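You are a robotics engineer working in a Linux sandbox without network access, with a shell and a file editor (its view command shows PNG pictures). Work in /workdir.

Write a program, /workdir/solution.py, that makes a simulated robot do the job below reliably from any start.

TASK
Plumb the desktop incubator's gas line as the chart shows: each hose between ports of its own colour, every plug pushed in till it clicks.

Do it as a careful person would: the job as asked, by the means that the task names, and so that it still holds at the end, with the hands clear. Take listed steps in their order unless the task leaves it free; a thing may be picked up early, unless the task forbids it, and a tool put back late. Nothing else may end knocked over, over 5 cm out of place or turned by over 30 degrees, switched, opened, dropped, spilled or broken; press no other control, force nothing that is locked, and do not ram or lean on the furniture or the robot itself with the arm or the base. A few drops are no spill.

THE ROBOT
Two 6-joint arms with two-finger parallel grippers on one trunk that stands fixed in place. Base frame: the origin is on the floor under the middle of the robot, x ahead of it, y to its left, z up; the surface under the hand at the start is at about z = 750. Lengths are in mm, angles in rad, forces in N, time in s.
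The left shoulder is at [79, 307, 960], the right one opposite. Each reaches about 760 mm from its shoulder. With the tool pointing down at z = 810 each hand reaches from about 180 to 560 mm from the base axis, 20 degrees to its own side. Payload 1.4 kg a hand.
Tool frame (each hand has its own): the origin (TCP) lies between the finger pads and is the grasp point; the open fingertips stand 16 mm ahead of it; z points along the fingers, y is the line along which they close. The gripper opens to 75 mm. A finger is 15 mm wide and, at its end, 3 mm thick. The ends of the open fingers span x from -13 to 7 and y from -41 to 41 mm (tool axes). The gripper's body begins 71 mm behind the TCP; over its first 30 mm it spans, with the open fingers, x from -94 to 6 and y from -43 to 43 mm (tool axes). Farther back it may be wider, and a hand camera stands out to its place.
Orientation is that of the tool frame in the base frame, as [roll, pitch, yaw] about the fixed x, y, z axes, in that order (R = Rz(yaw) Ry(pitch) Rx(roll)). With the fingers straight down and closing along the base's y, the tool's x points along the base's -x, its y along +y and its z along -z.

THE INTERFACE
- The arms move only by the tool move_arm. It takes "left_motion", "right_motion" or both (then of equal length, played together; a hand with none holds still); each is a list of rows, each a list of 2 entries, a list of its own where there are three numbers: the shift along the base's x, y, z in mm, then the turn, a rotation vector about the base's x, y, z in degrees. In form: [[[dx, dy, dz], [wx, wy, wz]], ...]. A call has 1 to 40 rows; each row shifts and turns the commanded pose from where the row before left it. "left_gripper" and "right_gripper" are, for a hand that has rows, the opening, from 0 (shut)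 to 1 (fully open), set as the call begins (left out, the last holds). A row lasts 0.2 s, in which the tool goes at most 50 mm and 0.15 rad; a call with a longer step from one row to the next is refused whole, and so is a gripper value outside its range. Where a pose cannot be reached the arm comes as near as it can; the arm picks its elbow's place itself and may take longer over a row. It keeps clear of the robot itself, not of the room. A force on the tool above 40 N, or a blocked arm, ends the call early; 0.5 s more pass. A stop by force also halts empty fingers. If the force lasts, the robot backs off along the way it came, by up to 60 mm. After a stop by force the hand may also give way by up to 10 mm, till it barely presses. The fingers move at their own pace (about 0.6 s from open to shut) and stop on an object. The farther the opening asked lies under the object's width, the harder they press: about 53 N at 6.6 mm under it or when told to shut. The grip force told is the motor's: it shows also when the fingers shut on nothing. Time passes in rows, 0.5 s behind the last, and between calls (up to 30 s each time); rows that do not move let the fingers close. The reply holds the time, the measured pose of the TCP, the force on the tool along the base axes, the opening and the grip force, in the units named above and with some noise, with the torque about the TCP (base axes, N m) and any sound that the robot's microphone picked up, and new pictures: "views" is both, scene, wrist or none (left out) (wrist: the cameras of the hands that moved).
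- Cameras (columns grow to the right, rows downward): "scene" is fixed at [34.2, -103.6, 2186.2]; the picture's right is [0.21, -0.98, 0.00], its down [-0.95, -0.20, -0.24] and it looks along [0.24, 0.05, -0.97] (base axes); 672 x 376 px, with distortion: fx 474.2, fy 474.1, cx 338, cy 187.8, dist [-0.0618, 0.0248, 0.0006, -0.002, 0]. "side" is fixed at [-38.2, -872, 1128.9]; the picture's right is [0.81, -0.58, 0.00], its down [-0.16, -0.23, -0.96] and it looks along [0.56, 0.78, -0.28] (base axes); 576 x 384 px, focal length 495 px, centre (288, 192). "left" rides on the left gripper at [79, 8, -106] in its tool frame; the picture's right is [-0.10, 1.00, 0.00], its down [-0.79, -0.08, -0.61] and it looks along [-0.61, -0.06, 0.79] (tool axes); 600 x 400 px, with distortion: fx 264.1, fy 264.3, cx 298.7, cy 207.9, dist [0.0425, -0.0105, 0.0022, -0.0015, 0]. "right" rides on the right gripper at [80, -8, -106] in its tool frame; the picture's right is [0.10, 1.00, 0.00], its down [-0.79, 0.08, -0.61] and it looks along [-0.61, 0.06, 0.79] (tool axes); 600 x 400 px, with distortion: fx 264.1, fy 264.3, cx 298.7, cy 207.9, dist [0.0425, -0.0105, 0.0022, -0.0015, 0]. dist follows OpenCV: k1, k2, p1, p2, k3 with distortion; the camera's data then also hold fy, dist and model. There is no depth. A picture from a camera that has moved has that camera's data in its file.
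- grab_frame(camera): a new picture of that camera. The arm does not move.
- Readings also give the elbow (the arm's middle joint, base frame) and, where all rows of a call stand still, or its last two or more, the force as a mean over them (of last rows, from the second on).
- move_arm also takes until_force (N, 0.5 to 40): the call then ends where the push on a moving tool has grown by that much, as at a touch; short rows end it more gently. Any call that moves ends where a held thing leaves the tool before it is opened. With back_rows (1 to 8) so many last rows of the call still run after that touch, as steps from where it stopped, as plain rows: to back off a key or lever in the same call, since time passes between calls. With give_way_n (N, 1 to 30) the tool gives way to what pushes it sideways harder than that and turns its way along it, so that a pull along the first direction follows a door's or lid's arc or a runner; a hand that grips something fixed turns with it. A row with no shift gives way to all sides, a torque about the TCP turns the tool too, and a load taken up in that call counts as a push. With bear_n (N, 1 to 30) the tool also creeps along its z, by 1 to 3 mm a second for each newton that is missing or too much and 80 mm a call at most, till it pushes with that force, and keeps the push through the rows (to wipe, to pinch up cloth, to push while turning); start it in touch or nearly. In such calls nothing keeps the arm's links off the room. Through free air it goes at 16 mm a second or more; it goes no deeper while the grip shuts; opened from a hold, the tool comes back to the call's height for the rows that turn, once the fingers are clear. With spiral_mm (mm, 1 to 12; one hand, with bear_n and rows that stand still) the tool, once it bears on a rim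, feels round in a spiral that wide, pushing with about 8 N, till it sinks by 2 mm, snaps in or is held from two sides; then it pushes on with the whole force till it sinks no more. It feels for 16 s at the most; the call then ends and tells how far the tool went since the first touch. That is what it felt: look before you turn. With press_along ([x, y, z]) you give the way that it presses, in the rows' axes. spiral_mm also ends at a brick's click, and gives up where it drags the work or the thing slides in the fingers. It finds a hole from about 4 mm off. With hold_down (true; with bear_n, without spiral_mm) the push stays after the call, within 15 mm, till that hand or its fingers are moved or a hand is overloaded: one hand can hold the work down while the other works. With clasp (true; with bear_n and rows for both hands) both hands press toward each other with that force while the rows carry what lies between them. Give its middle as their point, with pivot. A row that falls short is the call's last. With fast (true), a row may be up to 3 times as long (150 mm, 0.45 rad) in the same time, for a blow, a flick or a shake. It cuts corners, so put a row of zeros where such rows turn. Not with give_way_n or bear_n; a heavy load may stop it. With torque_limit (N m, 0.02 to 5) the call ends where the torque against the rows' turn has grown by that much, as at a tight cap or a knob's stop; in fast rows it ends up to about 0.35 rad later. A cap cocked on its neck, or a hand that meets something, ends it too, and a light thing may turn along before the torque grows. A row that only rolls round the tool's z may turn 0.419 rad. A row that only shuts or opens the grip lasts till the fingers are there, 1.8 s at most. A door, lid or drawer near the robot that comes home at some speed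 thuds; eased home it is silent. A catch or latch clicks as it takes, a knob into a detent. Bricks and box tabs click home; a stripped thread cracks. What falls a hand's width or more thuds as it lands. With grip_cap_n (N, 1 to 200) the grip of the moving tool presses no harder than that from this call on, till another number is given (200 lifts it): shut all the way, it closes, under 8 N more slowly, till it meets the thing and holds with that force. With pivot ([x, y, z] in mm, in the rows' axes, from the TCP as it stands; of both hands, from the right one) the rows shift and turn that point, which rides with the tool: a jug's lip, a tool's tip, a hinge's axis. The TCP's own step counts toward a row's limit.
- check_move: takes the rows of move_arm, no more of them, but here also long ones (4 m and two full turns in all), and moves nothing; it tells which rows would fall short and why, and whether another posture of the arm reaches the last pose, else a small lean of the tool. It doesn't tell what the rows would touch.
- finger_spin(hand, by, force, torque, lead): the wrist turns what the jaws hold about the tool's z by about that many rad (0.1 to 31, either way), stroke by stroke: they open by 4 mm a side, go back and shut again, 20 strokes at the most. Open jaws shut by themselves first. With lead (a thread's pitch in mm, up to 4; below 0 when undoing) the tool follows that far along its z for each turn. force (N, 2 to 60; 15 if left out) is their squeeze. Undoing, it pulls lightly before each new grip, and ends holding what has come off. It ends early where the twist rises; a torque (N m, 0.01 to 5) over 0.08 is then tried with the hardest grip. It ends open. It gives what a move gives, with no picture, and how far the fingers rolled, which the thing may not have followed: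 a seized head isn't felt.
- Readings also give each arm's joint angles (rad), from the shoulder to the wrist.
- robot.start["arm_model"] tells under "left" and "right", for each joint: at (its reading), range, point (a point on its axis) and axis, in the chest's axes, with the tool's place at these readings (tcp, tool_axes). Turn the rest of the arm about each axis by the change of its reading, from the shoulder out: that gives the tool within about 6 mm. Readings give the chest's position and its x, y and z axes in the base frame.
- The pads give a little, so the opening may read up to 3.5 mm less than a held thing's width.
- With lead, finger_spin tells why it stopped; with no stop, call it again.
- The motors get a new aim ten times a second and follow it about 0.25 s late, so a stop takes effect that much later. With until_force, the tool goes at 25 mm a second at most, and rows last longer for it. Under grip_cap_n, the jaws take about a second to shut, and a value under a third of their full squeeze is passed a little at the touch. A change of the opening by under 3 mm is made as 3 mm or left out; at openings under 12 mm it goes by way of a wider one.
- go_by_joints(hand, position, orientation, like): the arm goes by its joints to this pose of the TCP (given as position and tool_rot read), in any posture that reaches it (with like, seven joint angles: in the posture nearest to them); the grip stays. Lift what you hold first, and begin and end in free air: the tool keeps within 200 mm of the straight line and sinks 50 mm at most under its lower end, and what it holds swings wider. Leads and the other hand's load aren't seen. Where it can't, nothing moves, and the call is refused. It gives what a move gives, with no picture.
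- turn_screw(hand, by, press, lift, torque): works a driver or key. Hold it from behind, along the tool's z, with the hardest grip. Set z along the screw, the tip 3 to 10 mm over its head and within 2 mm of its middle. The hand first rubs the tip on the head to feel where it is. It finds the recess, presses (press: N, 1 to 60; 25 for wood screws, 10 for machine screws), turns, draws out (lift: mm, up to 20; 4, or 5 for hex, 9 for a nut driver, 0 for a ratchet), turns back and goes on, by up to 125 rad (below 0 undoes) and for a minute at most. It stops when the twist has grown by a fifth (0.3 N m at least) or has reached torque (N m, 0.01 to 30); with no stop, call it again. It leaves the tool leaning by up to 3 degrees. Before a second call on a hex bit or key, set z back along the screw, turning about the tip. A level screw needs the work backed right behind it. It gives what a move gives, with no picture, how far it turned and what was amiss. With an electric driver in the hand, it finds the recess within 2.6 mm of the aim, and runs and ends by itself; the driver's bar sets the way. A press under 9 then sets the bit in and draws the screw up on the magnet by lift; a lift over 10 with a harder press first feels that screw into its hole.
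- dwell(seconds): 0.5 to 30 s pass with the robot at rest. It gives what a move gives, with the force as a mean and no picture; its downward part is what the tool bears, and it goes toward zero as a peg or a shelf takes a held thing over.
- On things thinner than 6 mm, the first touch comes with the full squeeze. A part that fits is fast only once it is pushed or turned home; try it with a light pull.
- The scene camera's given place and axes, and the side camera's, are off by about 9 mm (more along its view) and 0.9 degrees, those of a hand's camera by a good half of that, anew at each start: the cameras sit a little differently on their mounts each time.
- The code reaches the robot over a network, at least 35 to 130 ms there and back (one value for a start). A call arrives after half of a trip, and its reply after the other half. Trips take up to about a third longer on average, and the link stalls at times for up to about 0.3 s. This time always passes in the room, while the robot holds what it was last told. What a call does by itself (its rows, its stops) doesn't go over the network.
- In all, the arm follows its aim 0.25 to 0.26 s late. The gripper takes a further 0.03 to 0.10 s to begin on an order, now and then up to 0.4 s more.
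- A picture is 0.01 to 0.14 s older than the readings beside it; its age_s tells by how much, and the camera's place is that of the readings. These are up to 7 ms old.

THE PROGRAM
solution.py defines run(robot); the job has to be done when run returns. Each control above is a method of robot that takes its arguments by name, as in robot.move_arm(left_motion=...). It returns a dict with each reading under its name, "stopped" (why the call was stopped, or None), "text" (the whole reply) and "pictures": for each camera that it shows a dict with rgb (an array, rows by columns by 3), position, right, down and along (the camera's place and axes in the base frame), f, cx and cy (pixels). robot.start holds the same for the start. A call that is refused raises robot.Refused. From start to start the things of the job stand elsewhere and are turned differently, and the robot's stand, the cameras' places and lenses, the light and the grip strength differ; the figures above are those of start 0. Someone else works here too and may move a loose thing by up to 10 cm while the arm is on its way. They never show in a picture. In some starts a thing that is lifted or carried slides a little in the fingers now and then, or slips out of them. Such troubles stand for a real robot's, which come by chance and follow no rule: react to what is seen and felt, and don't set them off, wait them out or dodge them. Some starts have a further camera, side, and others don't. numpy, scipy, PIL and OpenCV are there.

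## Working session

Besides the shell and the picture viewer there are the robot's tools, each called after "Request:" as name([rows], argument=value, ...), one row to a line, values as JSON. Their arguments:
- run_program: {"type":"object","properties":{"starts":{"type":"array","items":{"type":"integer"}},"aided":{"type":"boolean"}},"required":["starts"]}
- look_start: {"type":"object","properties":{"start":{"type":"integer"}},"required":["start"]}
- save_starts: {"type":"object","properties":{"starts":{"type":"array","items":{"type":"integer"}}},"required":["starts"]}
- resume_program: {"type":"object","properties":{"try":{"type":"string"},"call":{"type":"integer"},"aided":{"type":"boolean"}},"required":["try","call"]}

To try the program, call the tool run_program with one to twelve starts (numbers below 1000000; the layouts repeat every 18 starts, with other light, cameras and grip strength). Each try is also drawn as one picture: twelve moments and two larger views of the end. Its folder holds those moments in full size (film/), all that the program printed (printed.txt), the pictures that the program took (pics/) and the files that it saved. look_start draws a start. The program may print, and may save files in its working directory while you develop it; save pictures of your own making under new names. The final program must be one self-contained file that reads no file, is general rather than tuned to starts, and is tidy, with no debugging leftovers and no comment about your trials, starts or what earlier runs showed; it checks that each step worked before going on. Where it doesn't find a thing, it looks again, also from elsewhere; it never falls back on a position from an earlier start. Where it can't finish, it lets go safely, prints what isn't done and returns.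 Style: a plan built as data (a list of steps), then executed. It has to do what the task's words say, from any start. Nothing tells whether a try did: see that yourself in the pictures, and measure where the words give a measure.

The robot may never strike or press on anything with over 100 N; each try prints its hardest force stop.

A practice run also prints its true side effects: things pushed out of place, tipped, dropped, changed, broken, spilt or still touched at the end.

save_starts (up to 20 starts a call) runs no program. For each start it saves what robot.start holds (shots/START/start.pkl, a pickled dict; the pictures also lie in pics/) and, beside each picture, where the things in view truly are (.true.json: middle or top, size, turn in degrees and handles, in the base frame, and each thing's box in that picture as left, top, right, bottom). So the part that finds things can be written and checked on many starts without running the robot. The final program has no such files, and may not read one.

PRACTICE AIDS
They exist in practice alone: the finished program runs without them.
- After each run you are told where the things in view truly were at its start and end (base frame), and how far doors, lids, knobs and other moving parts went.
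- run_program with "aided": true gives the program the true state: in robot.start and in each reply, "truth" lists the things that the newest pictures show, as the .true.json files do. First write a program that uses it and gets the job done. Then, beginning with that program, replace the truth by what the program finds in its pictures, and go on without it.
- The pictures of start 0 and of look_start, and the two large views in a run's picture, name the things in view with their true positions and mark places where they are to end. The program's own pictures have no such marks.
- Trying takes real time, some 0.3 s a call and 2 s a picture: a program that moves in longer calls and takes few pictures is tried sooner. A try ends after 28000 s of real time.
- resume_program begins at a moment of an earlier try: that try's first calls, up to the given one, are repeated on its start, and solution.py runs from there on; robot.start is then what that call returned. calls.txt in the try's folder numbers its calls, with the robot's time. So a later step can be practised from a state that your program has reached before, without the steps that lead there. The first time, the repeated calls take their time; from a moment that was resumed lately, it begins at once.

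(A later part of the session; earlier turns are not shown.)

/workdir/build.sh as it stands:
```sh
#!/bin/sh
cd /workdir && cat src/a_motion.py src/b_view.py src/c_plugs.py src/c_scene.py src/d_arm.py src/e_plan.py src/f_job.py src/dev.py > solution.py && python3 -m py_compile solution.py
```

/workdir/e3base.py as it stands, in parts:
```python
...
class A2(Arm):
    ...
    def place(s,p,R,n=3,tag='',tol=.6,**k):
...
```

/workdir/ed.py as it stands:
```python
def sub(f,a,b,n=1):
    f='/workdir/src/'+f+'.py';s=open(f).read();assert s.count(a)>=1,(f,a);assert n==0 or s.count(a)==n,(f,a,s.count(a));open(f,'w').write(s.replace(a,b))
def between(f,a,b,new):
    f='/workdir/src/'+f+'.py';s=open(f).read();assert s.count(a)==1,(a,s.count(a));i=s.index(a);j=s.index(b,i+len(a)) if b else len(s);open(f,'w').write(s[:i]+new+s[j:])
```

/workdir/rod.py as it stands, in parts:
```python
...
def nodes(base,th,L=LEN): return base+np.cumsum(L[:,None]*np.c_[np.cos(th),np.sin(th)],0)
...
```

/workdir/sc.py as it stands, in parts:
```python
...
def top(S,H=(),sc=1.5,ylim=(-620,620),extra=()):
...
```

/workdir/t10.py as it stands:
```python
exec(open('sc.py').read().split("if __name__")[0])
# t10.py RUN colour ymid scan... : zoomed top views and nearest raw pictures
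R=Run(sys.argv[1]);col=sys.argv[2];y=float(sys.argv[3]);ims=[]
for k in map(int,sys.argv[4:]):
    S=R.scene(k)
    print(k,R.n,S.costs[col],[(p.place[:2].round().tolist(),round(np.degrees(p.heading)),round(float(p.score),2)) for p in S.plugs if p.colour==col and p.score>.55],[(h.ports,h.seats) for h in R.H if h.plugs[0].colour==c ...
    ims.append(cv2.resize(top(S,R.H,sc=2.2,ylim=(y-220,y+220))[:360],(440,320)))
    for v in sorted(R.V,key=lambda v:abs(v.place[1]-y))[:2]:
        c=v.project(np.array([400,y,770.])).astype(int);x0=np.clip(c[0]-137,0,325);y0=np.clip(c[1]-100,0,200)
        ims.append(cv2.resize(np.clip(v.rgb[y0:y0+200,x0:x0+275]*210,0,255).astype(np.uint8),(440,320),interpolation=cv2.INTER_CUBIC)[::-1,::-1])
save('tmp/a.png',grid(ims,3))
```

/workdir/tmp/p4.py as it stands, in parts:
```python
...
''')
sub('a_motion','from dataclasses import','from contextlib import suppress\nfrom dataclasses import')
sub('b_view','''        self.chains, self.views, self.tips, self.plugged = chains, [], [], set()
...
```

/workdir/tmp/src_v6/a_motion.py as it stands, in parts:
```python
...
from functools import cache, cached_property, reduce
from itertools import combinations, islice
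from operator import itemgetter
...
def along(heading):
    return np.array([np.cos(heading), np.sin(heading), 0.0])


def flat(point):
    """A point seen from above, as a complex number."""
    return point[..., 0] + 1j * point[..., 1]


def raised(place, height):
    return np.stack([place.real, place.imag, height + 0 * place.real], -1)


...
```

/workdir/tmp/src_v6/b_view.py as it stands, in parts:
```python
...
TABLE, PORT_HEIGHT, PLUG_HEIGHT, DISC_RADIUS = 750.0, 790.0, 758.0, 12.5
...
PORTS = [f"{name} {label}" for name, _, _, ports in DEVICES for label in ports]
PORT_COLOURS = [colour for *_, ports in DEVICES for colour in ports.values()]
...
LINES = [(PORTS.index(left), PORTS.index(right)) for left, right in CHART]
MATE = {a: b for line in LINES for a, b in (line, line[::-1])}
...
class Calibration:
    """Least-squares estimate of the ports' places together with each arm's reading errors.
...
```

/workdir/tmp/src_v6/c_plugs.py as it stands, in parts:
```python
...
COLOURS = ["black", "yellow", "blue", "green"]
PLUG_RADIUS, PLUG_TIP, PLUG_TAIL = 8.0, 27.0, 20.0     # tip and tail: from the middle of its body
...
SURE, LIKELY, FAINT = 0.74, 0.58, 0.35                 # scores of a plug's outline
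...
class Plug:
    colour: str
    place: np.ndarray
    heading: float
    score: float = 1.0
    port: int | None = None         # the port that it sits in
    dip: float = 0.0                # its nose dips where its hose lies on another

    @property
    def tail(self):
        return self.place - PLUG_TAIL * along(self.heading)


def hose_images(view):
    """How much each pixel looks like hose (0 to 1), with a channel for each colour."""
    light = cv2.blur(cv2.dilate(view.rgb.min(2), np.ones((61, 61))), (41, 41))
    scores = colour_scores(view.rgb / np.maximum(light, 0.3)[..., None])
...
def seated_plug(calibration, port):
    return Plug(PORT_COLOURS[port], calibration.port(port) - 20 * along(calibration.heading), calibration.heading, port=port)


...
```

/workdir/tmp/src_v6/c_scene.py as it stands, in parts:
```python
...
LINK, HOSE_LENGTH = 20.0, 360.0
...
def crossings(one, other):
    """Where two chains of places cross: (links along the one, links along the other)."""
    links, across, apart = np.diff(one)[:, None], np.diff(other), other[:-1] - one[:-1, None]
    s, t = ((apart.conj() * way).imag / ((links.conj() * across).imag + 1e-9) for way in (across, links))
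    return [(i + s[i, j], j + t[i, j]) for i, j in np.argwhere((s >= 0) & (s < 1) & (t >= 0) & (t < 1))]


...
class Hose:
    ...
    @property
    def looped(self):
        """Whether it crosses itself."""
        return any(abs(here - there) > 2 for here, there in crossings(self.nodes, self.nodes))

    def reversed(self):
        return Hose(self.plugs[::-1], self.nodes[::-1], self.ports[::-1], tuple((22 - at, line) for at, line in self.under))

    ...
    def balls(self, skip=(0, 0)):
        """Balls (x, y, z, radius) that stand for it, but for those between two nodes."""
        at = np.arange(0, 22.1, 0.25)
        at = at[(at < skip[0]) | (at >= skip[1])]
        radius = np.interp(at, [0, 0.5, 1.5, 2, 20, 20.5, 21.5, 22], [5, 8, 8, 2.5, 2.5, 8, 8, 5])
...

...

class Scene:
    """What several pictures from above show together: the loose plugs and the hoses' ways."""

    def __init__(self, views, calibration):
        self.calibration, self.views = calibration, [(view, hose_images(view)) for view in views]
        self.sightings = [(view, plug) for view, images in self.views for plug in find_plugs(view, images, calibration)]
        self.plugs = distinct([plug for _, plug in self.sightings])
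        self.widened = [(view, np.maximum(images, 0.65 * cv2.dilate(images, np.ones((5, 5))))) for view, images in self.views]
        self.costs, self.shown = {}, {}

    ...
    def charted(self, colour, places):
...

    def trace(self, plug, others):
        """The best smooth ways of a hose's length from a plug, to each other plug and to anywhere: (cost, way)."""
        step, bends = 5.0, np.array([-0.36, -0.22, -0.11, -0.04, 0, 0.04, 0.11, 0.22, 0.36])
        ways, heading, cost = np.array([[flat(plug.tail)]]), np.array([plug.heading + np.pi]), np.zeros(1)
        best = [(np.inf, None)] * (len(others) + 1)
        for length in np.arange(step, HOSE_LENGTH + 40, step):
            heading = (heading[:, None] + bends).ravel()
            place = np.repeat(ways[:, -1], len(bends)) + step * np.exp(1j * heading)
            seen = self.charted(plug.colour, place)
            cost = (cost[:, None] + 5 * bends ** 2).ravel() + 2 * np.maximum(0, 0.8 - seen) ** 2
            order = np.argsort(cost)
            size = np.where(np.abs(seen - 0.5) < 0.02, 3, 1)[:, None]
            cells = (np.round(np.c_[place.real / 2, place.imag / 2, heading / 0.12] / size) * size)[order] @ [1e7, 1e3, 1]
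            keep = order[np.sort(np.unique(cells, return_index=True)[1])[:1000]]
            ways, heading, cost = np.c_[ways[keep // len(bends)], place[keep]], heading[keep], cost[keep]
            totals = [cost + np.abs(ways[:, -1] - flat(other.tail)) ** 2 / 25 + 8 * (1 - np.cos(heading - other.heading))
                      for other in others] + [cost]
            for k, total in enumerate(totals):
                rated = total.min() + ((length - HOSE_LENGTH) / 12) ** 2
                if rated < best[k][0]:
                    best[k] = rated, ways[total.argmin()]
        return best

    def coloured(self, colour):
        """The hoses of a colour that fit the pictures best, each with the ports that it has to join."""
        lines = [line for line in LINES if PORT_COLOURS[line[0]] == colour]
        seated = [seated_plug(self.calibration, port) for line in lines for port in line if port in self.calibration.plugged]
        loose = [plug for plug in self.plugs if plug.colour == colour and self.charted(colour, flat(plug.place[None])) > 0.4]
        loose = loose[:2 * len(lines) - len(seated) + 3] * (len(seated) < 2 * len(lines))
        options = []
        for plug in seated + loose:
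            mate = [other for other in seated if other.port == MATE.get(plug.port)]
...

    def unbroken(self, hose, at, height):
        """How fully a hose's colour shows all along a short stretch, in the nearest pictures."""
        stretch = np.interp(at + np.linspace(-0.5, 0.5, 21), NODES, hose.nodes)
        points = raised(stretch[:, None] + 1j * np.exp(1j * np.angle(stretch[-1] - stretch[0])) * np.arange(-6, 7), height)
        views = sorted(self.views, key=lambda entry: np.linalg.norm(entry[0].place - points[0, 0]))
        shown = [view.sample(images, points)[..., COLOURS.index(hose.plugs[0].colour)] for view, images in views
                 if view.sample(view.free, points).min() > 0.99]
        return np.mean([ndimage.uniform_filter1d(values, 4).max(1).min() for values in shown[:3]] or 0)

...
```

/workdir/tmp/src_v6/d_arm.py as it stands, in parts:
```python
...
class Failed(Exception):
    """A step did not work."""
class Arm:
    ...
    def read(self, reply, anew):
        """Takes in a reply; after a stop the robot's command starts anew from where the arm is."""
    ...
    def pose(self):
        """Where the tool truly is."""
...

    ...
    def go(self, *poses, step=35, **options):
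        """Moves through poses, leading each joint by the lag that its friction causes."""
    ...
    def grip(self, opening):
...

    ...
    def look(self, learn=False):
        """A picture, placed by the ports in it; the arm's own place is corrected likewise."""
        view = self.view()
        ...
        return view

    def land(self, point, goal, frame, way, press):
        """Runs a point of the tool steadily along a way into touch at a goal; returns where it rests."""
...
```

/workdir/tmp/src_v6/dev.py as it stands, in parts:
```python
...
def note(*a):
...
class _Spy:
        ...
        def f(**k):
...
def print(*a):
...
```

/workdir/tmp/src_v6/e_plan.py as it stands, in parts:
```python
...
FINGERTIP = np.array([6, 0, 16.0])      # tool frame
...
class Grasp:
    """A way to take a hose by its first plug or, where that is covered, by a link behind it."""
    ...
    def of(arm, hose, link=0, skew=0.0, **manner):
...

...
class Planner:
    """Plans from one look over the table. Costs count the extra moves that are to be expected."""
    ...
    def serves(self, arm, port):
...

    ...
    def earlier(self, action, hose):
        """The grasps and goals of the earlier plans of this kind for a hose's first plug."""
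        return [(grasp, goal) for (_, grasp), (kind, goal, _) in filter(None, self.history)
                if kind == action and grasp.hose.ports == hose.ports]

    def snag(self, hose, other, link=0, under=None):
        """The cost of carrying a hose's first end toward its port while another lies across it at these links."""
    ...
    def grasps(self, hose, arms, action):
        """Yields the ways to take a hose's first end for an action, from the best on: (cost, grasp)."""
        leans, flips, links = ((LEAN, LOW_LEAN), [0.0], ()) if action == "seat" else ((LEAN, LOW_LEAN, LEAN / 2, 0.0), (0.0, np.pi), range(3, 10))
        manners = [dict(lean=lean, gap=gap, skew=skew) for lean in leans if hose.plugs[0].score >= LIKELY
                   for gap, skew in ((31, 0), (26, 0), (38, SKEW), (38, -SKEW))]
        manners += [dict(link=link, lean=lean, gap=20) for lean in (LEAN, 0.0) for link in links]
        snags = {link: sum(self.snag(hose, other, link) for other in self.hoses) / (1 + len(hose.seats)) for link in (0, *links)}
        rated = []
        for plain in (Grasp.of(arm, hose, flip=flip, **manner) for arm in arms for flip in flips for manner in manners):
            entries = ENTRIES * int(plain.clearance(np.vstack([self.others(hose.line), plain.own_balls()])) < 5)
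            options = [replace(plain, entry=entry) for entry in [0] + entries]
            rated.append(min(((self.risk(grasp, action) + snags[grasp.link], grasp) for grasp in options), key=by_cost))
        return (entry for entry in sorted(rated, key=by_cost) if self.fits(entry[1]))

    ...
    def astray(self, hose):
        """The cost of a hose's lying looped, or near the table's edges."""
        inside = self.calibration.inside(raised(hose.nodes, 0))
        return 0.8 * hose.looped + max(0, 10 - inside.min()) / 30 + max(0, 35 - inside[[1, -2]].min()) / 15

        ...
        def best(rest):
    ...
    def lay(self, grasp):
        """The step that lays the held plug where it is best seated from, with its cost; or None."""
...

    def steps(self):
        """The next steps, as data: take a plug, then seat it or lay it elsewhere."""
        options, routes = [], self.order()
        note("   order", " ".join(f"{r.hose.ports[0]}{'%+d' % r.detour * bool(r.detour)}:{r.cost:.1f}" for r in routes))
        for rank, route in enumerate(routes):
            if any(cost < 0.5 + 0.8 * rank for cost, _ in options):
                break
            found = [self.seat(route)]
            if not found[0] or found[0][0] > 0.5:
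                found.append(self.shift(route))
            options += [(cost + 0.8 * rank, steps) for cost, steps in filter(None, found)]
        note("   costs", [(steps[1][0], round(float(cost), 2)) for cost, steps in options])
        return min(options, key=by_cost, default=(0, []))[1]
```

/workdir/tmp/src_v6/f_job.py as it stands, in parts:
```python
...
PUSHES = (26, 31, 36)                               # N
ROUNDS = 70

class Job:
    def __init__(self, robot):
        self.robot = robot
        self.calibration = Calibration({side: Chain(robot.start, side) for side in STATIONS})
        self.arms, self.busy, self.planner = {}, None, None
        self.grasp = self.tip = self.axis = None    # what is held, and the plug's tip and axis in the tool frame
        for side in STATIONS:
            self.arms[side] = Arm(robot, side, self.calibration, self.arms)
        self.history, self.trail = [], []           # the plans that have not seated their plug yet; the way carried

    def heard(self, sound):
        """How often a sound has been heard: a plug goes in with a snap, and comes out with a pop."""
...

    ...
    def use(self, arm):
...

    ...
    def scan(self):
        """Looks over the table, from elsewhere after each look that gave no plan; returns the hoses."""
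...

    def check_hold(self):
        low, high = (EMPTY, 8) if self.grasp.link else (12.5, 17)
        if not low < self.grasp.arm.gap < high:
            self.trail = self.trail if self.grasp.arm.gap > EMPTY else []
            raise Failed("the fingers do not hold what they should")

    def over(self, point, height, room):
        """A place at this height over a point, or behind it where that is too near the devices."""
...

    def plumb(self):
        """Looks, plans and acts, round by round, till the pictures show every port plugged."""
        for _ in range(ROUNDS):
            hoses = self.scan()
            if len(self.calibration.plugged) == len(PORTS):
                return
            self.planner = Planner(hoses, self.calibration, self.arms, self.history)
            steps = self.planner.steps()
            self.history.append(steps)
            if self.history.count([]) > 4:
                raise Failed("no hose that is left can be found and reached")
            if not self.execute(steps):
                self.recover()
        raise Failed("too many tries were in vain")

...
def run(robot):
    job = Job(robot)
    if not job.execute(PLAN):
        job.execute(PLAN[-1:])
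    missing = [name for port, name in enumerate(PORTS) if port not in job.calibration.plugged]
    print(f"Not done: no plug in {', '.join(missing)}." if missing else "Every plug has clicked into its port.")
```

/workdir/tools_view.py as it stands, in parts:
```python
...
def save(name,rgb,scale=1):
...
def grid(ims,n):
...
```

```bash
cd /workdir && ls tmp/ch | wc -l; cat rs.py; python3 - <<'E'
from ed import *
sub('a_motion','from itertools import combinations, islice','from itertools import combinations, islice, permutations')
sub('c_scene','''"""The best smooth ways of a hose's length from a plug, to each other plug and to anywhere: (cost, way)."""''',
 '''"""The best smooth ways from a plug, as (cost, way): to each other plug, to anywhere, and to the hose's middle."""''')
sub('c_scene','''        best = [(np.inf, None)] * (len(others) + 1)
''','''        best = [(np.inf, None)] * (len(others) + 2)
''')
sub('c_scene','''                    best[k] = rated, ways[total.argmin()]
''','''                    best[k] = rated, ways[total.argmin()]
            if length <= HOSE_LENGTH / 2:
                best[-1] = cost[0], ways[0]
''')
between('c_scene','    def coloured(self, colour):','    def unbroken(','''    def candidates(self, ends):
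        """Yields (cost, hose) for each way in which a plug may be joined to another, or to a hidden one."""
        halves = {}
        for plug in ends:
            others = [other for other in ends if other is not plug]
            *joined, (cost, way), halves[plug] = self.trace(plug, others)
            heading = np.angle(way[-1] - way[-4])
            hidden = Plug(plug.colour, raised(way[-1], PLUG_HEIGHT) + PLUG_TAIL * along(heading), heading, 0.0)
            for other, (cost, way) in zip(others + [hidden], joined + [(cost, way)]):
                yield cost, Hose.between(plug, other, way)
        for (plug, (cost, way)), (other, (more, back)) in combinations(halves.items(), 2):     # across a bend that stands up
            gap = (back[-1] - way[-1]) / 2 * np.linspace(0, 1, len(way)) ** 4
            yield 25 + cost + more + abs(gap[-1] / 10) ** 2, Hose.between(plug, other, np.r_[way + gap, (back - gap)[-2::-1]])

    def coloured(self, colour):
        """The hoses of a colour that fit the pictures best, each with the ports that it has to join."""
        lines = [line for line in LINES if PORT_COLOURS[line[0]] == colour]
        seated = [seated_plug(self.calibration, port) for line in lines for port in line if port in self.calibration.plugged]
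        loose = [plug for plug in self.plugs if plug.colour == colour and self.charted(colour, flat(plug.place[None])) > 0.4]
        loose = loose[:2 * len(lines) - len(seated) + 3] * (len(seated) < 2 * len(lines))
        options = [(cost, hose) for cost, hose in self.candidates(seated + loose) if cost < hose.credit]

        def misfit(chosen):
            total, seats = sum(cost for cost, _ in chosen), [hose.seats for _, hose in chosen]
            if any(own != {port, MATE[port]} & self.calibration.plugged for own in seats for port in own):
                total = 2 * total + 15      # a plug in a wrong port has to show clearly
            for (_, one), (_, other) in combinations(chosen, 2):
                shared = np.clip((10 - np.abs(one.nodes[:, None] - flat(other.balls())).min(1)) / 5, 0, 1).sum()
                total += shared * (0.5 if min(plug.score for plug in one.plugs + other.plugs) > 0.85 else 3)
                total += 1000 * bool(set(one.plugs) & set(other.plugs))
            return total - sum(hose.credit for _, hose in chosen)

        chosen = min((chosen for count in range(len(lines) + 1) for chosen in combinations(options, count)), key=misfit)
        self.costs[colour] = [round(float(c)) for c, h in chosen]
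        hoses = sorted((hose if hose.curl > 0 else hose.reversed() for _, hose in chosen), key=lambda hose: -hose.nodes.imag.mean())
        lines = max(permutations(lines), key=lambda lines: sum(len(hose.seats & set(line)) for hose, line in zip(hoses, lines)))
        for hose, line in zip(hoses, lines):
            hose.ports = line[::-1] if hose.plugs[0].port == line[1] or hose.plugs[1].port == line[0] else line
        return hoses

''')
sub('c_scene','''    @property
    def curl(self):''','''    @property
    def credit(self):
        """How much its plugs speak for its being there."""
        return sum(np.interp(plug.score, [0, FAINT, LIKELY, 0.85, 0.92], [10, 15, 21, 35, 90]) + 150 * (plug.port is not None)
                   for plug in self.plugs)

    @property
    def curl(self):''')
sub('e_plan','for (_, grasp), (kind, goal, _) in','for (_, grasp, *_), (kind, goal, _) in')
sub('e_plan','''    def steps(self):
        """The next steps, as data: take a plug, then seat it or lay it elsewhere."""
''','''    def undo(self, hose):
        """Steps that pull a hose's first plug out of a wrong port, and lay it down."""
        port, loose = hose.plugs[0].port, replace(hose, plugs=(replace(hose.plugs[0], port=None), hose.plugs[1]))
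        grasps = [Grasp.of(arm, loose) for arm in self.arms.values() if self.serves(arm, port)]
        options = [(found[0], [("unplug", grasp, port), found[1]]) for grasp in grasps if (found := self.lay(grasp))]
        return min(options, key=by_cost, default=(0, []))[1]

    def steps(self):
        """The next steps, as data: take a plug, then seat it or lay it elsewhere."""
        if wrong := misplaced(self.hoses):
            return self.undo(wrong[0])
''')
sub('c_scene','''class Scene:
''','''def misplaced(hoses):
    """The hoses with a plug in a wrong port, each with that plug first."""
    return [end for hose in hoses for end in (hose, hose.reversed()) if end.plugs[0].port not in (None, end.ports[0])]


class Scene:
''')
sub('f_job','''    def check_hold(self):''','''    def unplug(self, grasp, port):
        """Takes a seated plug by its body, and tugs at it till it comes out."""
        note("TAKE unplug", PORTS[port], grasp.arm.side)
        arm, ahead, frame = grasp.arm, along(grasp.heading), grasp.frame
        self.use(arm)
        spot = grasp.spot + (PORT_HEIGHT - PLUG_HEIGHT) * Z
        near = spot - frame @ (FINGERTIP + 62 * Z)
        arm.go((self.over(near, 900, 80), frame), (near, frame), grip=grasp.gap / 75, views="wrist")
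        arm.look()
        miss = arm.land(FINGERTIP, spot, frame, 24 * frame[:, 2], np.zeros(3)) - spot
        note("  down", miss)
        if np.linalg.norm(miss) > 8:
            raise Failed("something is in the fingers' way")
        arm.grip(0)
        note("  gap", arm.gap)
        position, pops = arm.pose()[0], self.heard("pop")
        self.grasp, self.trail = grasp, [(position, frame)]
        for reach in TUGS:
            self.check_hold()
            arm.go((position - reach * (ahead + 0.35 * Z), frame), step=8)     # the soft arm would also lift it
            note("  tug", reach, arm.pose()[0] - position, arm.reply[f"{arm.side}_ft_force"])
            if self.heard("pop") > pops:
                self.calibration.plugged.remove(port)
                return self.check_hold()
        raise Failed("the plug does not come out")

    def check_hold(self):''')
sub('f_job','''ROUNDS = 70''','''TUGS = (25, 40, 55, 70)                             # mm
ROUNDS = 70''')
sub('f_job','''till the pictures show every port plugged."""''','''till the pictures show each hose between the ports of a line."""''')
sub('f_job','''            if len(self.calibration.plugged) == len(PORTS):
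                return
''','''            if len(self.calibration.plugged) == len(PORTS) and not misplaced(hoses):
                return
''')
E
```

```text
14
# append resume states to solution.py: rs.py RUN:scan ...
import sys,pickle,subprocess
subprocess.run('./build.sh',check=True);D={}
for a in sys.argv[1:]:
    r,k=a.split(':');K=pickle.load(open(f'runs/{r}/keep.pkl','rb'))[int(k)];L=pickle.load(open(f'runs/{r}/log.pkl','rb'))
    D[L[K[0]-1]['d']['t']]=(K[2].tolist(),sorted(K[3]),K[5].tolist());print(r,'call',K[0]-1,L[K[0]-1]['d']['t'])
open('solution.py','a').write(f'''
_D={D!r}
def _survey(self):
    state, plugged, edges = _D[min(_D, key=lambda t: abs(t - self.robot.start['t']))]
    C = self.calibration; C.state = np.array(state); C.prior = C.state.copy(); C.plugged = set(plugged); C.edges = np.minimum(edges, [305, 700, 700])
    C.spread = np.eye(len(state)) * 1e-9; C.weight = np.eye(len(state)) * 1e9
    for arm in self.arms.values():
        arm.adrift = True; arm.anchor(); self.park(arm)
Job.survey = _survey
ROUNDS = 8
''')
```

```bash
cd /workdir && python3 - <<'E'
from ed import *
sub('c_scene','''            heading = np.angle(way[-1] - way[-4])
            hidden = Plug(plug.colour, raised(way[-1], PLUG_HEIGHT) + PLUG_TAIL * along(heading), heading, 0.0)
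            for other, (cost, way) in zip(others + [hidden], joined + [(cost, way)]):
''','''            if cost < 25:
                heading = np.angle(way[-1] - way[-4])
                hidden = Plug(plug.colour, raised(way[-1], PLUG_HEIGHT) + PLUG_TAIL * along(heading), heading, 0.0)
                yield cost, Hose.between(plug, hidden, way)
            for other, (cost, way) in zip(others, joined):
''')
sub('c_scene','''        lines = max(permutations(lines), key=lambda lines: sum(len(hose.seats & set(line)) for hose, line in zip(hoses, lines)))
''','''        lines = min(permutations(lines), key=lambda lines: sum(len(hose.seats ^ (plugged & set(line))) for hose, line in zip(hoses, lines)))
''')
sub('c_scene','''        lines = [line for line in LINES if PORT_COLOURS[line[0]] == colour]
        seated = [seated_plug(self.calibration, port) for line in lines for port in line if port in self.calibration.plugged]
''','''        lines, plugged = [line for line in LINES if PORT_COLOURS[line[0]] == colour], self.calibration.plugged
        seated = [seated_plug(self.calibration, port) for line in lines for port in line if port in plugged]
''')
sub('c_scene','own != {port, MATE[port]} & self.calibration.plugged','own != plugged & {port, MATE[port]}')
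sub('f_job','''            if len(self.calibration.plugged) == len(PORTS) and not misplaced(hoses):
                return
            self.planner = Planner(hoses, ''','''            if not self.unfinished():
                return
            self.planner = Planner(self.hoses, ''')
sub('f_job','''            hoses = self.scan()
''','''            self.hoses = self.scan()
''')
sub('f_job','''    def plumb(self):''','''    def unfinished(self):
        """The names of the ports that still lack their right plug."""
        done = self.calibration.plugged - {hose.plugs[0].port for hose in misplaced(self.hoses)}
        return [name for port, name in enumerate(PORTS) if port not in done]

    def plumb(self):''')
sub('f_job','self.arms, self.busy, self.planner = {}, None, None','self.arms, self.busy, self.hoses, self.planner = {}, None, [], None')
sub('f_job','''    missing = [name for port, name in enumerate(PORTS) if port not in job.calibration.plugged]
    print(f"Not done: no plug in {', '.join(missing)}." if missing else "Every plug has clicked into its port.")''',
'''    missing = job.unfinished()
    print(f"Not done: the right plug is missing at {', '.join(missing)}." if missing else "Every plug has clicked into its port.")''')
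E
cat > rg.py <<'E'
# regression of the tracer on cached charts
import subprocess,gzip,glob,multiprocessing as mp
from tools_view import *
src=''.join(open(f'src/{f}.py').read() for f in 'a_motion b_view c_plugs c_scene'.split());exec(src);cv2.setNumThreads(1)
def load(e):
    C=Calibration({});C.state,C.plugged,C.edges=e['state'],e['plugged'],e['edges']
    S=Scene.__new__(Scene);S.calibration=C;S.costs={};S.plugs=[Plug(*p) for p in e['plugs']];S.charts={c:v.astype(np.float32)/250 for c,v in e['charts'].items()};return S
nm=lambda p:f'P{p.port}' if p.port is not None else f'{p.place[0]:.0f},{p.place[1]:.0f}({p.score:.2f})'
def work(f):
    out,lens,seen=[],[],{}
    for e in pickle.load(gzip.open(f)):
        S=load(e)
        for c in COLOURS:
            old=[o for o in e['old'] if o[0]==c];key=np.sort_complex(np.array([o[1].mean() for o in old]));key=(key,len([p for p in e['plugged'] if PORT_COLOURS[p]==c]))
            if c in seen and len(seen[c][0])==len(key[0]) and seen[c][1]==key[1] and np.abs(seen[c][0]-key[0]).max()<1.5: continue
            seen[c]=key;H=S.coloured(c)
            A={p:z for h in H for p,z in zip(h.ports,h.nodes[[1,21]])};B={p:z for o in old for p,z in zip(o[2],o[1][[1,21]])}
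            diff=A.keys()!=B.keys() or any(abs(A[p]-B[p])>8 for p in A)
            lens.append(len(H))
            if diff or misplaced(H) or max(S.costs[c],default=99)>24: out.append(f"{f[-6:-3]}:{e['k']} {c} {'DIFF'*diff} {'MIS'*bool(misplaced(H))} {e['costs'][c]}->{S.costs[c]} "+(' '.join(f'{h.ports}{nm(h.plugs[0])}~{nm(h.plugs[1])}' for h in H)+' old '+str([np.round(o[3],2).tolist() for o in old]))*diff)
    return out,len(lens)
if __name__=='__main__':
    with mp.Pool(2) as P: R=P.map(work,[f for f in sorted(glob.glob('tmp/ch/*.gz')) if len(sys.argv)<2 or f[-6:-3] in sys.argv],1)
    L=sum((r[0] for r in R),[]);print('\n'.join(l for l in L if 'DIFF' in l or 'MIS' in l));print('; '.join(' '.join(l.split()) for l in L if not('DIFF' in l or 'MIS' in l))[:2500]);print(sum(r[1] for r in R),'cases')
E
ls tmp/ch | wc -l
```

```text
14
```

```bash
cd /workdir && ls tmp/ch | wc -l; while [ ! -f /tmp/bash_jobs.1000/89b3b95e5c79/rc ] && [ $SECONDS -lt 500 ]; do sleep 5; done; cat /tmp/bash_jobs.1000/89b3b95e5c79/stderr | tail -5; ls tmp/ch | wc -l
```

```text
19
19
```

```bash
cd /workdir && time OMP_NUM_THREADS=1 OPENBLAS_NUM_THREADS=1 timeout 570 python3 rg.py 232 225 231 | cut -c1-230
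```

```text
225:15 yellow DIFF  [78]->[62] (7, 4)463,270(0.97)~P4 old [[1.0, 0.0]]
225:16 yellow DIFF  [79]->[58] (7, 4)464,270(0.96)~P4 old [[0.0, 1.0]]
225:17 yellow DIFF  [79]->[64] (7, 4)463,270(0.96)~P4 old [[1.0, 0.0]]
225:18 yellow DIFF  [79]->[58] (7, 4)464,270(0.97)~P4 old [[1.0, 0.0]]
225:47 yellow DIFF  [76]->[53] (7, 4)463,271(0.97)~P4 old [[1.0, 0.0]]
225:48 yellow DIFF  [76]->[51] (7, 4)464,272(0.96)~P4 old [[1.0, 0.0]]
225:56 yellow DIFF  [26]->[27] (4, 7)P4~467,297(0.96) old [[0.55, 1.0]]
225:58 yellow DIFF  [23]->[30] (7, 4)435,136(0.98)~P4 old [[1.0, 0.58]]
225:59 yellow DIFF  [27]->[29] (7, 4)430,127(0.98)~P4 old [[1.0, 0.55]]
225:61 yellow DIFF  [58]->[71] (4, 7)P4~432,115(0.98) old [[1.0, 0.0]]
225:62 yellow DIFF  [57]->[66] (4, 7)P4~436,113(0.97) old [[1.0, 0.0]]
225:64 yellow DIFF  [55]->[69] (4, 7)P4~438,114(0.98) old [[1.0, 0.0]]
232:0 green DIFF  [4, 12]->[3, 5] (6, 10)401,-58(1.00)~398,-100(1.00) (11, 13)437,-172(1.00)~441,-229(0.99) old [[1.0, 1.0], [1.0, 0.99]]
232:2 green DIFF  [12, 4]->[3, 4] (6, 10)401,-58(1.00)~398,-99(1.00) (11, 13)437,-172(1.00)~441,-229(0.99) old [[1.0, 1.0], [1.0, 0.99]]
232:4 green DIFF  [12, 4]->[3, 4] (6, 10)401,-58(1.00)~398,-99(1.00) (11, 13)437,-171(1.00)~441,-229(1.00) old [[1.0, 1.0], [1.0, 1.0]]
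232:7 green DIFF  [11, 4]->[2, 4] (6, 10)P6~438,-108(0.99) (11, 13)439,-152(1.00)~397,-190(0.99) old [[1.0, 1.0], [0.99, 0.99]]
232:8 green DIFF MIS [61, 19]->[5, 2] (6, 10)P6~438,-104(0.99) (11, 13)P10~390,-203(1.00) old [[1.0, 1.0], [0.99, 1.0]]
232:10 green DIFF MIS [59, 23]->[2, 5] (6, 10)P6~437,-104(0.81) (11, 13)P10~389,-203(1.00) old [[1.0, 1.0], [0.81, 1.0]]
232:11 green DIFF MIS [309, 27]->[2, 2] (6, 10)P6~356,-195(0.88) (11, 13)P10~P13 old [[1.0, 1.0], [0.0, 1.0]]
232:12 green DIFF MIS [230, 27]->[3, 3] (6, 10)P6~419,-69(0.99) (11, 13)P10~P13 old [[1.0, 1.0], [0.0, 1.0]]
232:14 green DIFF MIS [240, 27]->[3, 4] (6, 10)P6~418,-68(1.00) (11, 13)P10~P13 old [[1.0, 1.0], [0.0, 1.0]]
232:15 green DIFF MIS [234, 30]->[5, 3] (6, 10)P6~419,-68(0.99) (11, 13)P10~P13 old [[1.0, 1.0], [0.0, 1.0]]
232:16 green DIFF MIS [232, 49]->[24, 2] (6, 10)P6~418,-69(1.00) (11, 13)P10~P13 old [[1.0, 1.0], [0.0, 1.0]]
225:60 yellow [23]->[67]; 225:66 yellow [81]->[71]
146 cases
real	1m46.179s
user	2m52.542s
sys	0m2.728s
```

```bash
cd /workdir && time OMP_NUM_THREADS=1 OPENBLAS_NUM_THREADS=1 python3 rg.py 101 103 104 107 109 111 113 115 118 120 216 218 220 222 224 235 237 239 245 | cut -c1-1500
```

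```text
118:8 green DIFF  [3, 5]->[5, 3] (6, 10)P6~456,-228(0.86) (11, 13)P11~P13 old [[1.0, 0.81], [1.0, 1.0]]
220:8 black DIFF  [3, 34]->[3, 17] (0, 1)P0~P1 (2, 3)350,248(0.96)~321,197(0.99) old [[1.0, 1.0], [0.96, 0.0]]
224:0 green DIFF  [4, 5]->[4, 5] (6, 10)387,-172(1.00)~398,-230(1.00) (11, 13)460,-240(0.99)~474,-278(0.99) old [[1.0, 1.0], [0.99, 0.99]]
103:15 blue [3, 65]->[3, 59]; 111:11 yellow [100]->[73]; 111:14 yellow [100]->[75]; 111:17 blue [4, 50]->[4, 51]; 113:21 blue [4, 66]->[4, 58]; 118:14 yellow [94]->[67]; 118:18 yellow [93]->[69]; 220:0 black [9, 11]->[9, 36]; 222:15 blue [4, 70]->[4, 60]; 237:11 yellow [103]->[76]; 237:12 yellow [113]->[79]; 237:14 yellow [108]->[82]; 237:15 yellow [97]->[81]; 237:16 yellow [102]->[81]; 237:17 yellow [84]->[79]; 239:21 blue [3, 64]->[4, 56]
659 cases
real	7m14.663s
user	13m31.944s
sys	0m9.469s
```

```bash
cd /workdir && ./build.sh && python3 t10.py 028_start224 green -230 0 | cut -c1-200 && cp tmp/a.png tmp/b.png && python3 t10.py 028_start220 black 280 0 | cut -c1-300 && python3 -c "
import cv2,numpy as np
cv2.imwrite('tmp/a.png',np.vstack([cv2.imread('tmp/b.png'),cv2.imread('tmp/a.png')]))"
```

```text
0 32 [4, 5] [([398.0, -230.0], 11, 1.0), ([387.0, -172.0], 10, 1.0), ([460.0, -240.0], 27, 0.99), ([474.0, -278.0], -6, 0.99), ([398.0, -273.0], -178, 0.57), ([413.0, -267.0], 162, 0.57)] [((6, 10), s
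0 32 [9, 11] [([321.0, 195.0], -33, 0.99), ([388.0, 500.0], 22, 0.99), ([411.0, 445.0], 23, 0.98), ([353.0, 247.0], -34, 0.96)] [((0, 1), set()), ((2, 3), set())]
```

View /workdir/tmp/a.png

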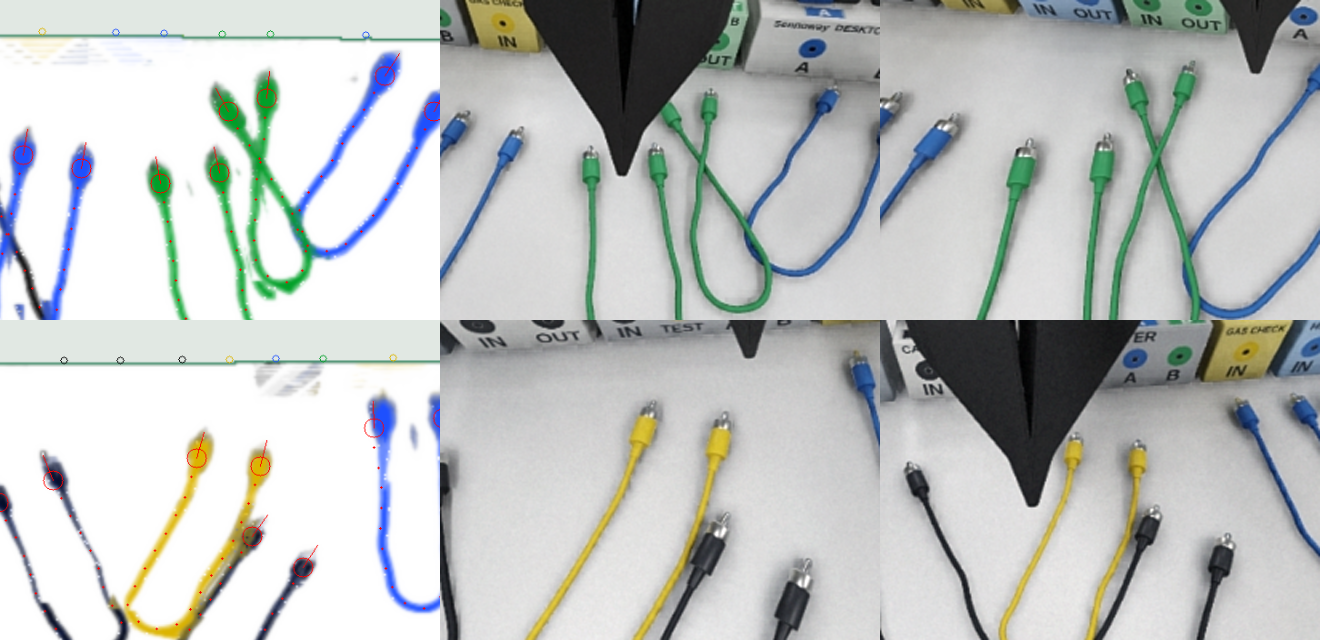

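```bash
cd /workdir && timeout 500 python3 dry.py 028_start232 8 11 2>&1 | tail -4 | cut -c1-250; python3 rs.py 028_start232:8 028_start232:11 028_start225:15
```

```text
    for a,*g in st: getattr(job,a)(*g)
                    ~~~~~~~~~~~~~~^^^^
  File "<string>", line 1586, in unplug
Failed: the plug does not come out
028_start232 call 192 583.1
028_start232 call 253 780.6
028_start225 call 328 1002.1
```

Request:
resume_program(try="028_start232", call=253)

```text
start 232: the program ran to its end; ended at 1180 s after 136 calls; force stops 0; side effects: none; picture: runs/029_start232/film.png
truly, at the start (base frame, mm): black gas hose middle [248.0, 421.0, 753.0]; black hose plug middle [360.0, 449.0, 758.0], turned -90.0 degrees; black hose plug middle [360.0, 389.0, 758.0], turned -91.0 degrees; black gas hose middle [255.0, 189.0, 753.0]; black hose plug middle [370.0, 186.0, 758.0], turned -105.0 degrees; black hose plug middle [354.0, 128.0, 758.0], turned -107.0 degrees; yellow gas hose middle [266.0, 335.0, 753.0]; yellow hose plug middle [385.0, 324.0, 758.0], turned -110.0 degrees; yellow hose plug middle [364.0, 268.0, 758.0], turned -110.0 degrees; blue gas hose middle [327.0, 128.0, 755.0]; blue hose plug middle [444.0, 117.0, 758.0], turned -108.0 degrees; blue hose plug middle [427.0, 67.0, 758.0], turned -108.0 degrees; green gas hose middle [294.0, -97.0, 755.0]; green hose plug middle [401.0, -42.0, 758.0], turned -74.0 degrees; green hose plug middle [399.0, -83.0, 758.0], turned -64.0 degrees; blue gas hose middle [296.0, -306.0, 753.0]
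truly, at the end (base frame, mm): black gas hose middle [376.0, 415.0, 769.0]; black hose plug middle [485.0, 455.0, 789.0], turned -90.0 degrees; black hose plug middle [485.0, 378.0, 789.0], turned -90.0 degrees; black gas hose middle [377.0, 278.0, 771.0]; black hose plug middle [485.0, 322.0, 789.0], turned -90.0 degrees; black hose plug middle [486.0, 260.0, 790.0], turned -89.0 degrees; yellow gas hose middle [386.0, 161.0, 776.0]; yellow hose plug middle [486.0, 213.0, 790.0], turned -90.0 degrees; yellow hose plug middle [485.0, 51.0, 790.0], turned -92.0 degrees; blue gas hose middle [381.0, 74.0, 768.0]; blue hose plug middle [485.0, 166.0, 789.0], turned -88.0 degrees; blue hose plug middle [485.0, -23.0, 789.0], turned -91.0 degrees; green gas hose middle [393.0, -4.0, 776.0]; green hose plug middle [486.0, 120.0, 790.0], turned -89.0 degrees; green hose plug middle [485.0, -129.0, 789.0], turned -91.0 degrees; blue gas hose middle [385.0, -173.0, 769.0]
Every plug has clicked into its port.
real 523 cpu 102 MB 222
```

Request:
resume_program(try="028_start225", call=328)

```text
start 225: the program ran to its end; ended at 1161 s after 55 calls; force stops 2, the hardest at 40 N; side effects: none; picture: runs/030_start225/film.png
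truly, at the start (base frame, mm): black gas hose middle [283.0, 444.0, 753.0]; black hose plug middle [396.0, 468.0, 758.0], turned -93.0 degrees; black hose plug middle [393.0, 408.0, 758.0], turned -93.0 degrees; black gas hose middle [292.0, 121.0, 753.0]; black hose plug middle [399.0, 165.0, 758.0], turned -83.0 degrees; black hose plug middle [407.0, 108.0, 758.0], turned -84.0 degrees; yellow gas hose middle [344.0, 274.0, 753.0]; yellow hose plug middle [447.0, 334.0, 758.0], turned -74.0 degrees; yellow hose plug middle [463.0, 277.0, 758.0], turned -74.0 degrees; blue gas hose middle [380.0, 104.0, 755.0]; blue hose plug middle [500.0, 114.0, 758.0], turned -99.0 degrees; blue hose plug middle [486.0, 56.0, 758.0], turned -98.0 degrees; green gas hose middle [369.0, -41.0, 753.0]; green hose plug middle [485.0, -34.0, 758.0], turned -102.0 degrees; green hose plug middle [473.0, -92.0, 758.0], turned -102.0 degrees; blue gas hose middle [377.0, -405.0, 753.0]
truly, at the end (base frame, mm): black gas hose middle [426.0, 416.0, 771.0]; black hose plug middle [536.0, 455.0, 790.0], turned -90.0 degrees; black hose plug middle [536.0, 378.0, 790.0], turned -90.0 degrees; black gas hose middle [447.0, 241.0, 774.0]; black hose plug middle [535.0, 321.0, 790.0], turned -88.0 degrees; black hose plug middle [536.0, 260.0, 790.0], turned -89.0 degrees; yellow gas hose middle [451.0, 112.0, 780.0]; yellow hose plug middle [535.0, 212.0, 790.0], turned -87.0 degrees; yellow hose plug middle [536.0, 50.0, 789.0], turned -90.0 degrees; blue gas hose middle [435.0, 94.0, 768.0]; blue hose plug middle [535.0, 168.0, 789.0], turned -92.0 degrees; blue hose plug middle [535.0, -22.0, 789.0], turned -91.0 degrees; green gas hose middle [444.0, -4.0, 770.0]; green hose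 plug middle [535.0, 119.0, 789.0], turned -88.0 degrees; green hose plug middle [536.0, -129.0, 790.0], turned -91.0 degrees; blue gas hose middle [435.0, -172.0, 773.0]
Every plug has clicked into its port.
real 193 cpu 25 MB 218
```

```bash
cd /workdir; python3 nn.py 029_start232 -s | cut -c1-260; python3 nn.py 030_start225 -s | cut -c1-260; grep -A1 unplug runs/029_start232/notes.txt
```

```text
[12] unplug hB IN R tug 25 [-2 3 -0] [10.0, 1.4, -0] tug 40 [-5 4 -1] [15.0, 1.4, -0] tug 55 [-6 5 -1] [18.7, 0.5, -2] HEARD pop tug 70 [-59 8 -18] [0.9, 1.6, -0] LAY [426 -214 ] 30
[32] green R [429 -211] 36/dip10 >hB OUT P26 P31*
[54] green R [440 -59] -38 entry (-8+0j) part [-1 -1 0] >hB IN P26*
[78] black L [378 177] -17 link 4 lean 0 g3 LAY [445 308] 7
[94] black L [444 314] 8 >fOUT P26*
[113] black L [365 132] -57 lean 37 pre0.56 >sIN L35 P26*
[12] yellow L [463 269] 27 link 7 flip lean 0 g3 LAY [412 329] 58 h91
[30] yellow L [441 323] 58 gap 38 skew 0.45 entry (-8+0j) part [0 1 -0] >gas check IN P26*
[12] TAKE unplug humidifier B IN right
[14]   down [-0.6 -0.3 -2.1]
```

```bash
cd /workdir && python3 - <<'E'
from ed import *
sub('f_job','TUGS = (25, 40, 55, 70)                             # mm','TUGS = (30, 50, 70, 90, 110)                        # mm')
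sub('f_job','(ahead + 0.35 * Z)','(ahead + 0.2 * Z)')
E
./build.sh; cat > t12.py <<'E'
exec(open('sc.py').read().split("if __name__")[0])
import gzip
ims=[]
for a in sys.argv[1:]:
    n,k,y=a.split(':');k=int(k);y=float(y);E={e['k']:e for e in pickle.load(gzip.open([f'tmp/ch/{f}' for f in os.listdir('tmp/ch') if f.endswith(n+'.gz')][0]))}
    for j in (k-2,k-1):
        e=E[j];C=Calibration({});C.state,C.plugged,C.edges=e['state'],e['plugged'],e['edges']
        S=Scene.__new__(Scene);S.calibration=C;S.charts={c:v.astype(np.float32)/250 for c,v in e['charts'].items()}
        im=cv2.resize(top(S,(),sc=1.5,ylim=(y-220,y+220))[:250],(330,250));cv2.putText(im,f'{n}:{j}',(4,244),0,.5,(255,0,0),1);ims.append(im)
save('tmp/a.png',grid(ims,4))
E
sed -i 's/^import gzip/import gzip,os/' t12.py; python3 t12.py 222:15:-250 237:11:200 239:21:-250 103:15:-250 113:21:-250 118:14:150; for r in 028_start222 028_start239 027_start103 027_start113; do python3 nn.py $r -s | grep 'blue R' | cut -c1-110 | tail -3; echo; done;  for r in 028_start237 027_start118; do python3 nn.py $r -s | grep 'yellow' | cut -c1-110 | tail -3; echo; done
```

```text
[279] blue R [470 -404] 17 >iA P26*
[297] blue R [496 -335] -58 gap 26 >hA OUT P26 P31*

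[131] blue R [498 -29] -14 >hA IN P26*
[406] blue R [493 -458] -7 >iA L29 P26 P31*
[427] blue R [486 -384] -56 gap 38 skew 0.45 entry (-8+0j) part [-2 -0 -0] >hA OUT P26*

[111] blue R [458 -46] -12 >hA IN P26*
[289] blue R [519 -431 ] 12 lean 37 >iA L36 P26 P31*
[311] blue R [499 -358 ] -51 gap 38 skew 0.45 entry (-8+0j) part [-2 0 -0] >hA OUT P26 P31*

[158] blue R [497 -29] -14 >hA IN P26*
[408] blue R [494 -457] -7 >iA P26 P31*
[429] blue R [487 -383] -53 gap 38 skew 0.45 entry (-8+0j) part [-1 0 -1 ] >hA OUT P26 P31*

[206] yellow L [421 303] 16 >sTEST -50 P26 P31*
[227] yellow L [498 265] 66 >gas check IN L37 P26 P31*

[274] yellow L [462 295] 19 >sTEST P26 P31*
[295] yellow L [479 235] 57 gap 38 skew 0.45 >gas check IN P26*
```

View /workdir/tmp/a.png

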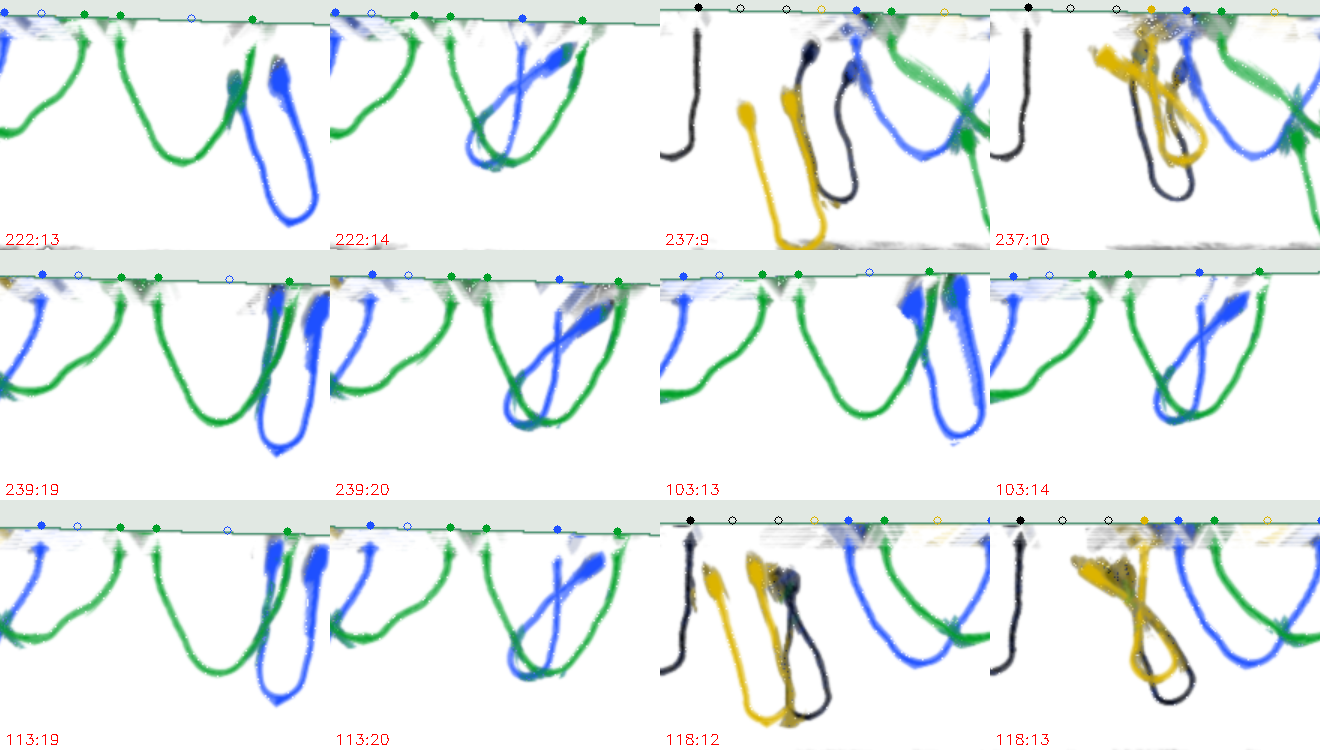

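```bash
cd /workdir && python3 - <<'E'
from ed import *
between('c_scene','    def looped(self):','    def reversed(self):','''    def loop(self):
        """How many links from its first node it crosses itself; 0 if it does not."""
        return min((here for here, there in crossings(self.nodes, self.nodes) if there - here > 2), default=0)

''')
sub('e_plan','0.8 * hose.looped','0.8 * bool(hose.loop)')
sub('e_plan','''        snags = {link: sum(self.snag(hose, other, link) for other in self.hoses) / (1 + len(hose.seats)) for link in (0, *links)}
''','''        snags = {link: sum(self.snag(hose, other, link) for other in self.hoses) / (1 + len(hose.seats))
                 + 1.2 * (link + 1 < hose.loop * len(hose.seats) < 7) for link in (0, *links)}     # under its own seated end
''')
E
./build.sh; for a in 028_start222:14 028_start237:10 028_start239:20 027_start103:14 027_start118:13; do python3 sc.py ${a%:*} ${a#*:} -p | cut -d'}' -f2 | grep -v order | cut -c1-220; done; python3 rs.py 028_start222:14 028_start237:10 028_start239:20 027_start118:13 028_start232:8
```

```text
 5.9 3.2 [('take', ('right', [496.0, -334.0], -58, 0, 32, 26, '', '', '')), ('seat', 9, 0.0)]
[-1]    costs [('seat', 2.04), ('lay', 2.15)]
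 8.2 1.5 [('take', ('left', [406.0, 143.0], 27, 8, 32, 20, '', '', '')), ('lay', ('left', [394.0, 128.0], -42, 8, 32, 20, '', '', ''), 838.0)]
[-1]    costs [('seat', 1.2), ('lay', 1.03)]
 6.5 5.8 [('take', ('right', [444.0, -328.0], -53, 4, 0, 20, '', '', (-22+14j))), ('lay', ('right', [413.0, -163.0], 31, 4, 0, 20, '', '', ''), 838.0)]
[-1]    costs [('seat', 2.33), ('lay', 2.02)]
 6.4 5.2 [('take', ('right', [466.0, -318.0], -48, 3, 32, 20, '', '', (-22+14j))), ('lay', ('right', [435.0, -136.0], 54, 3, 32, 20, '', '', ''), 838.0)]
[-1]    costs [('seat', 2.33), ('lay', 1.81)]
 5.9 11.2 [('take', ('left', [479.0, 234.0], 83, 0, 32, 38, '', 0.45, '')), ('seat', 7, 0.0)]
[-1]    costs [('seat', 2.32), ('lay', 2.53), ('seat', 4.6), ('lay', 2.96)]
028_start222 call 297 943.0
028_start237 call 227 735.5
028_start239 call 427 1396.5
027_start118 call 295 873.9
028_start232 call 192 583.1
```

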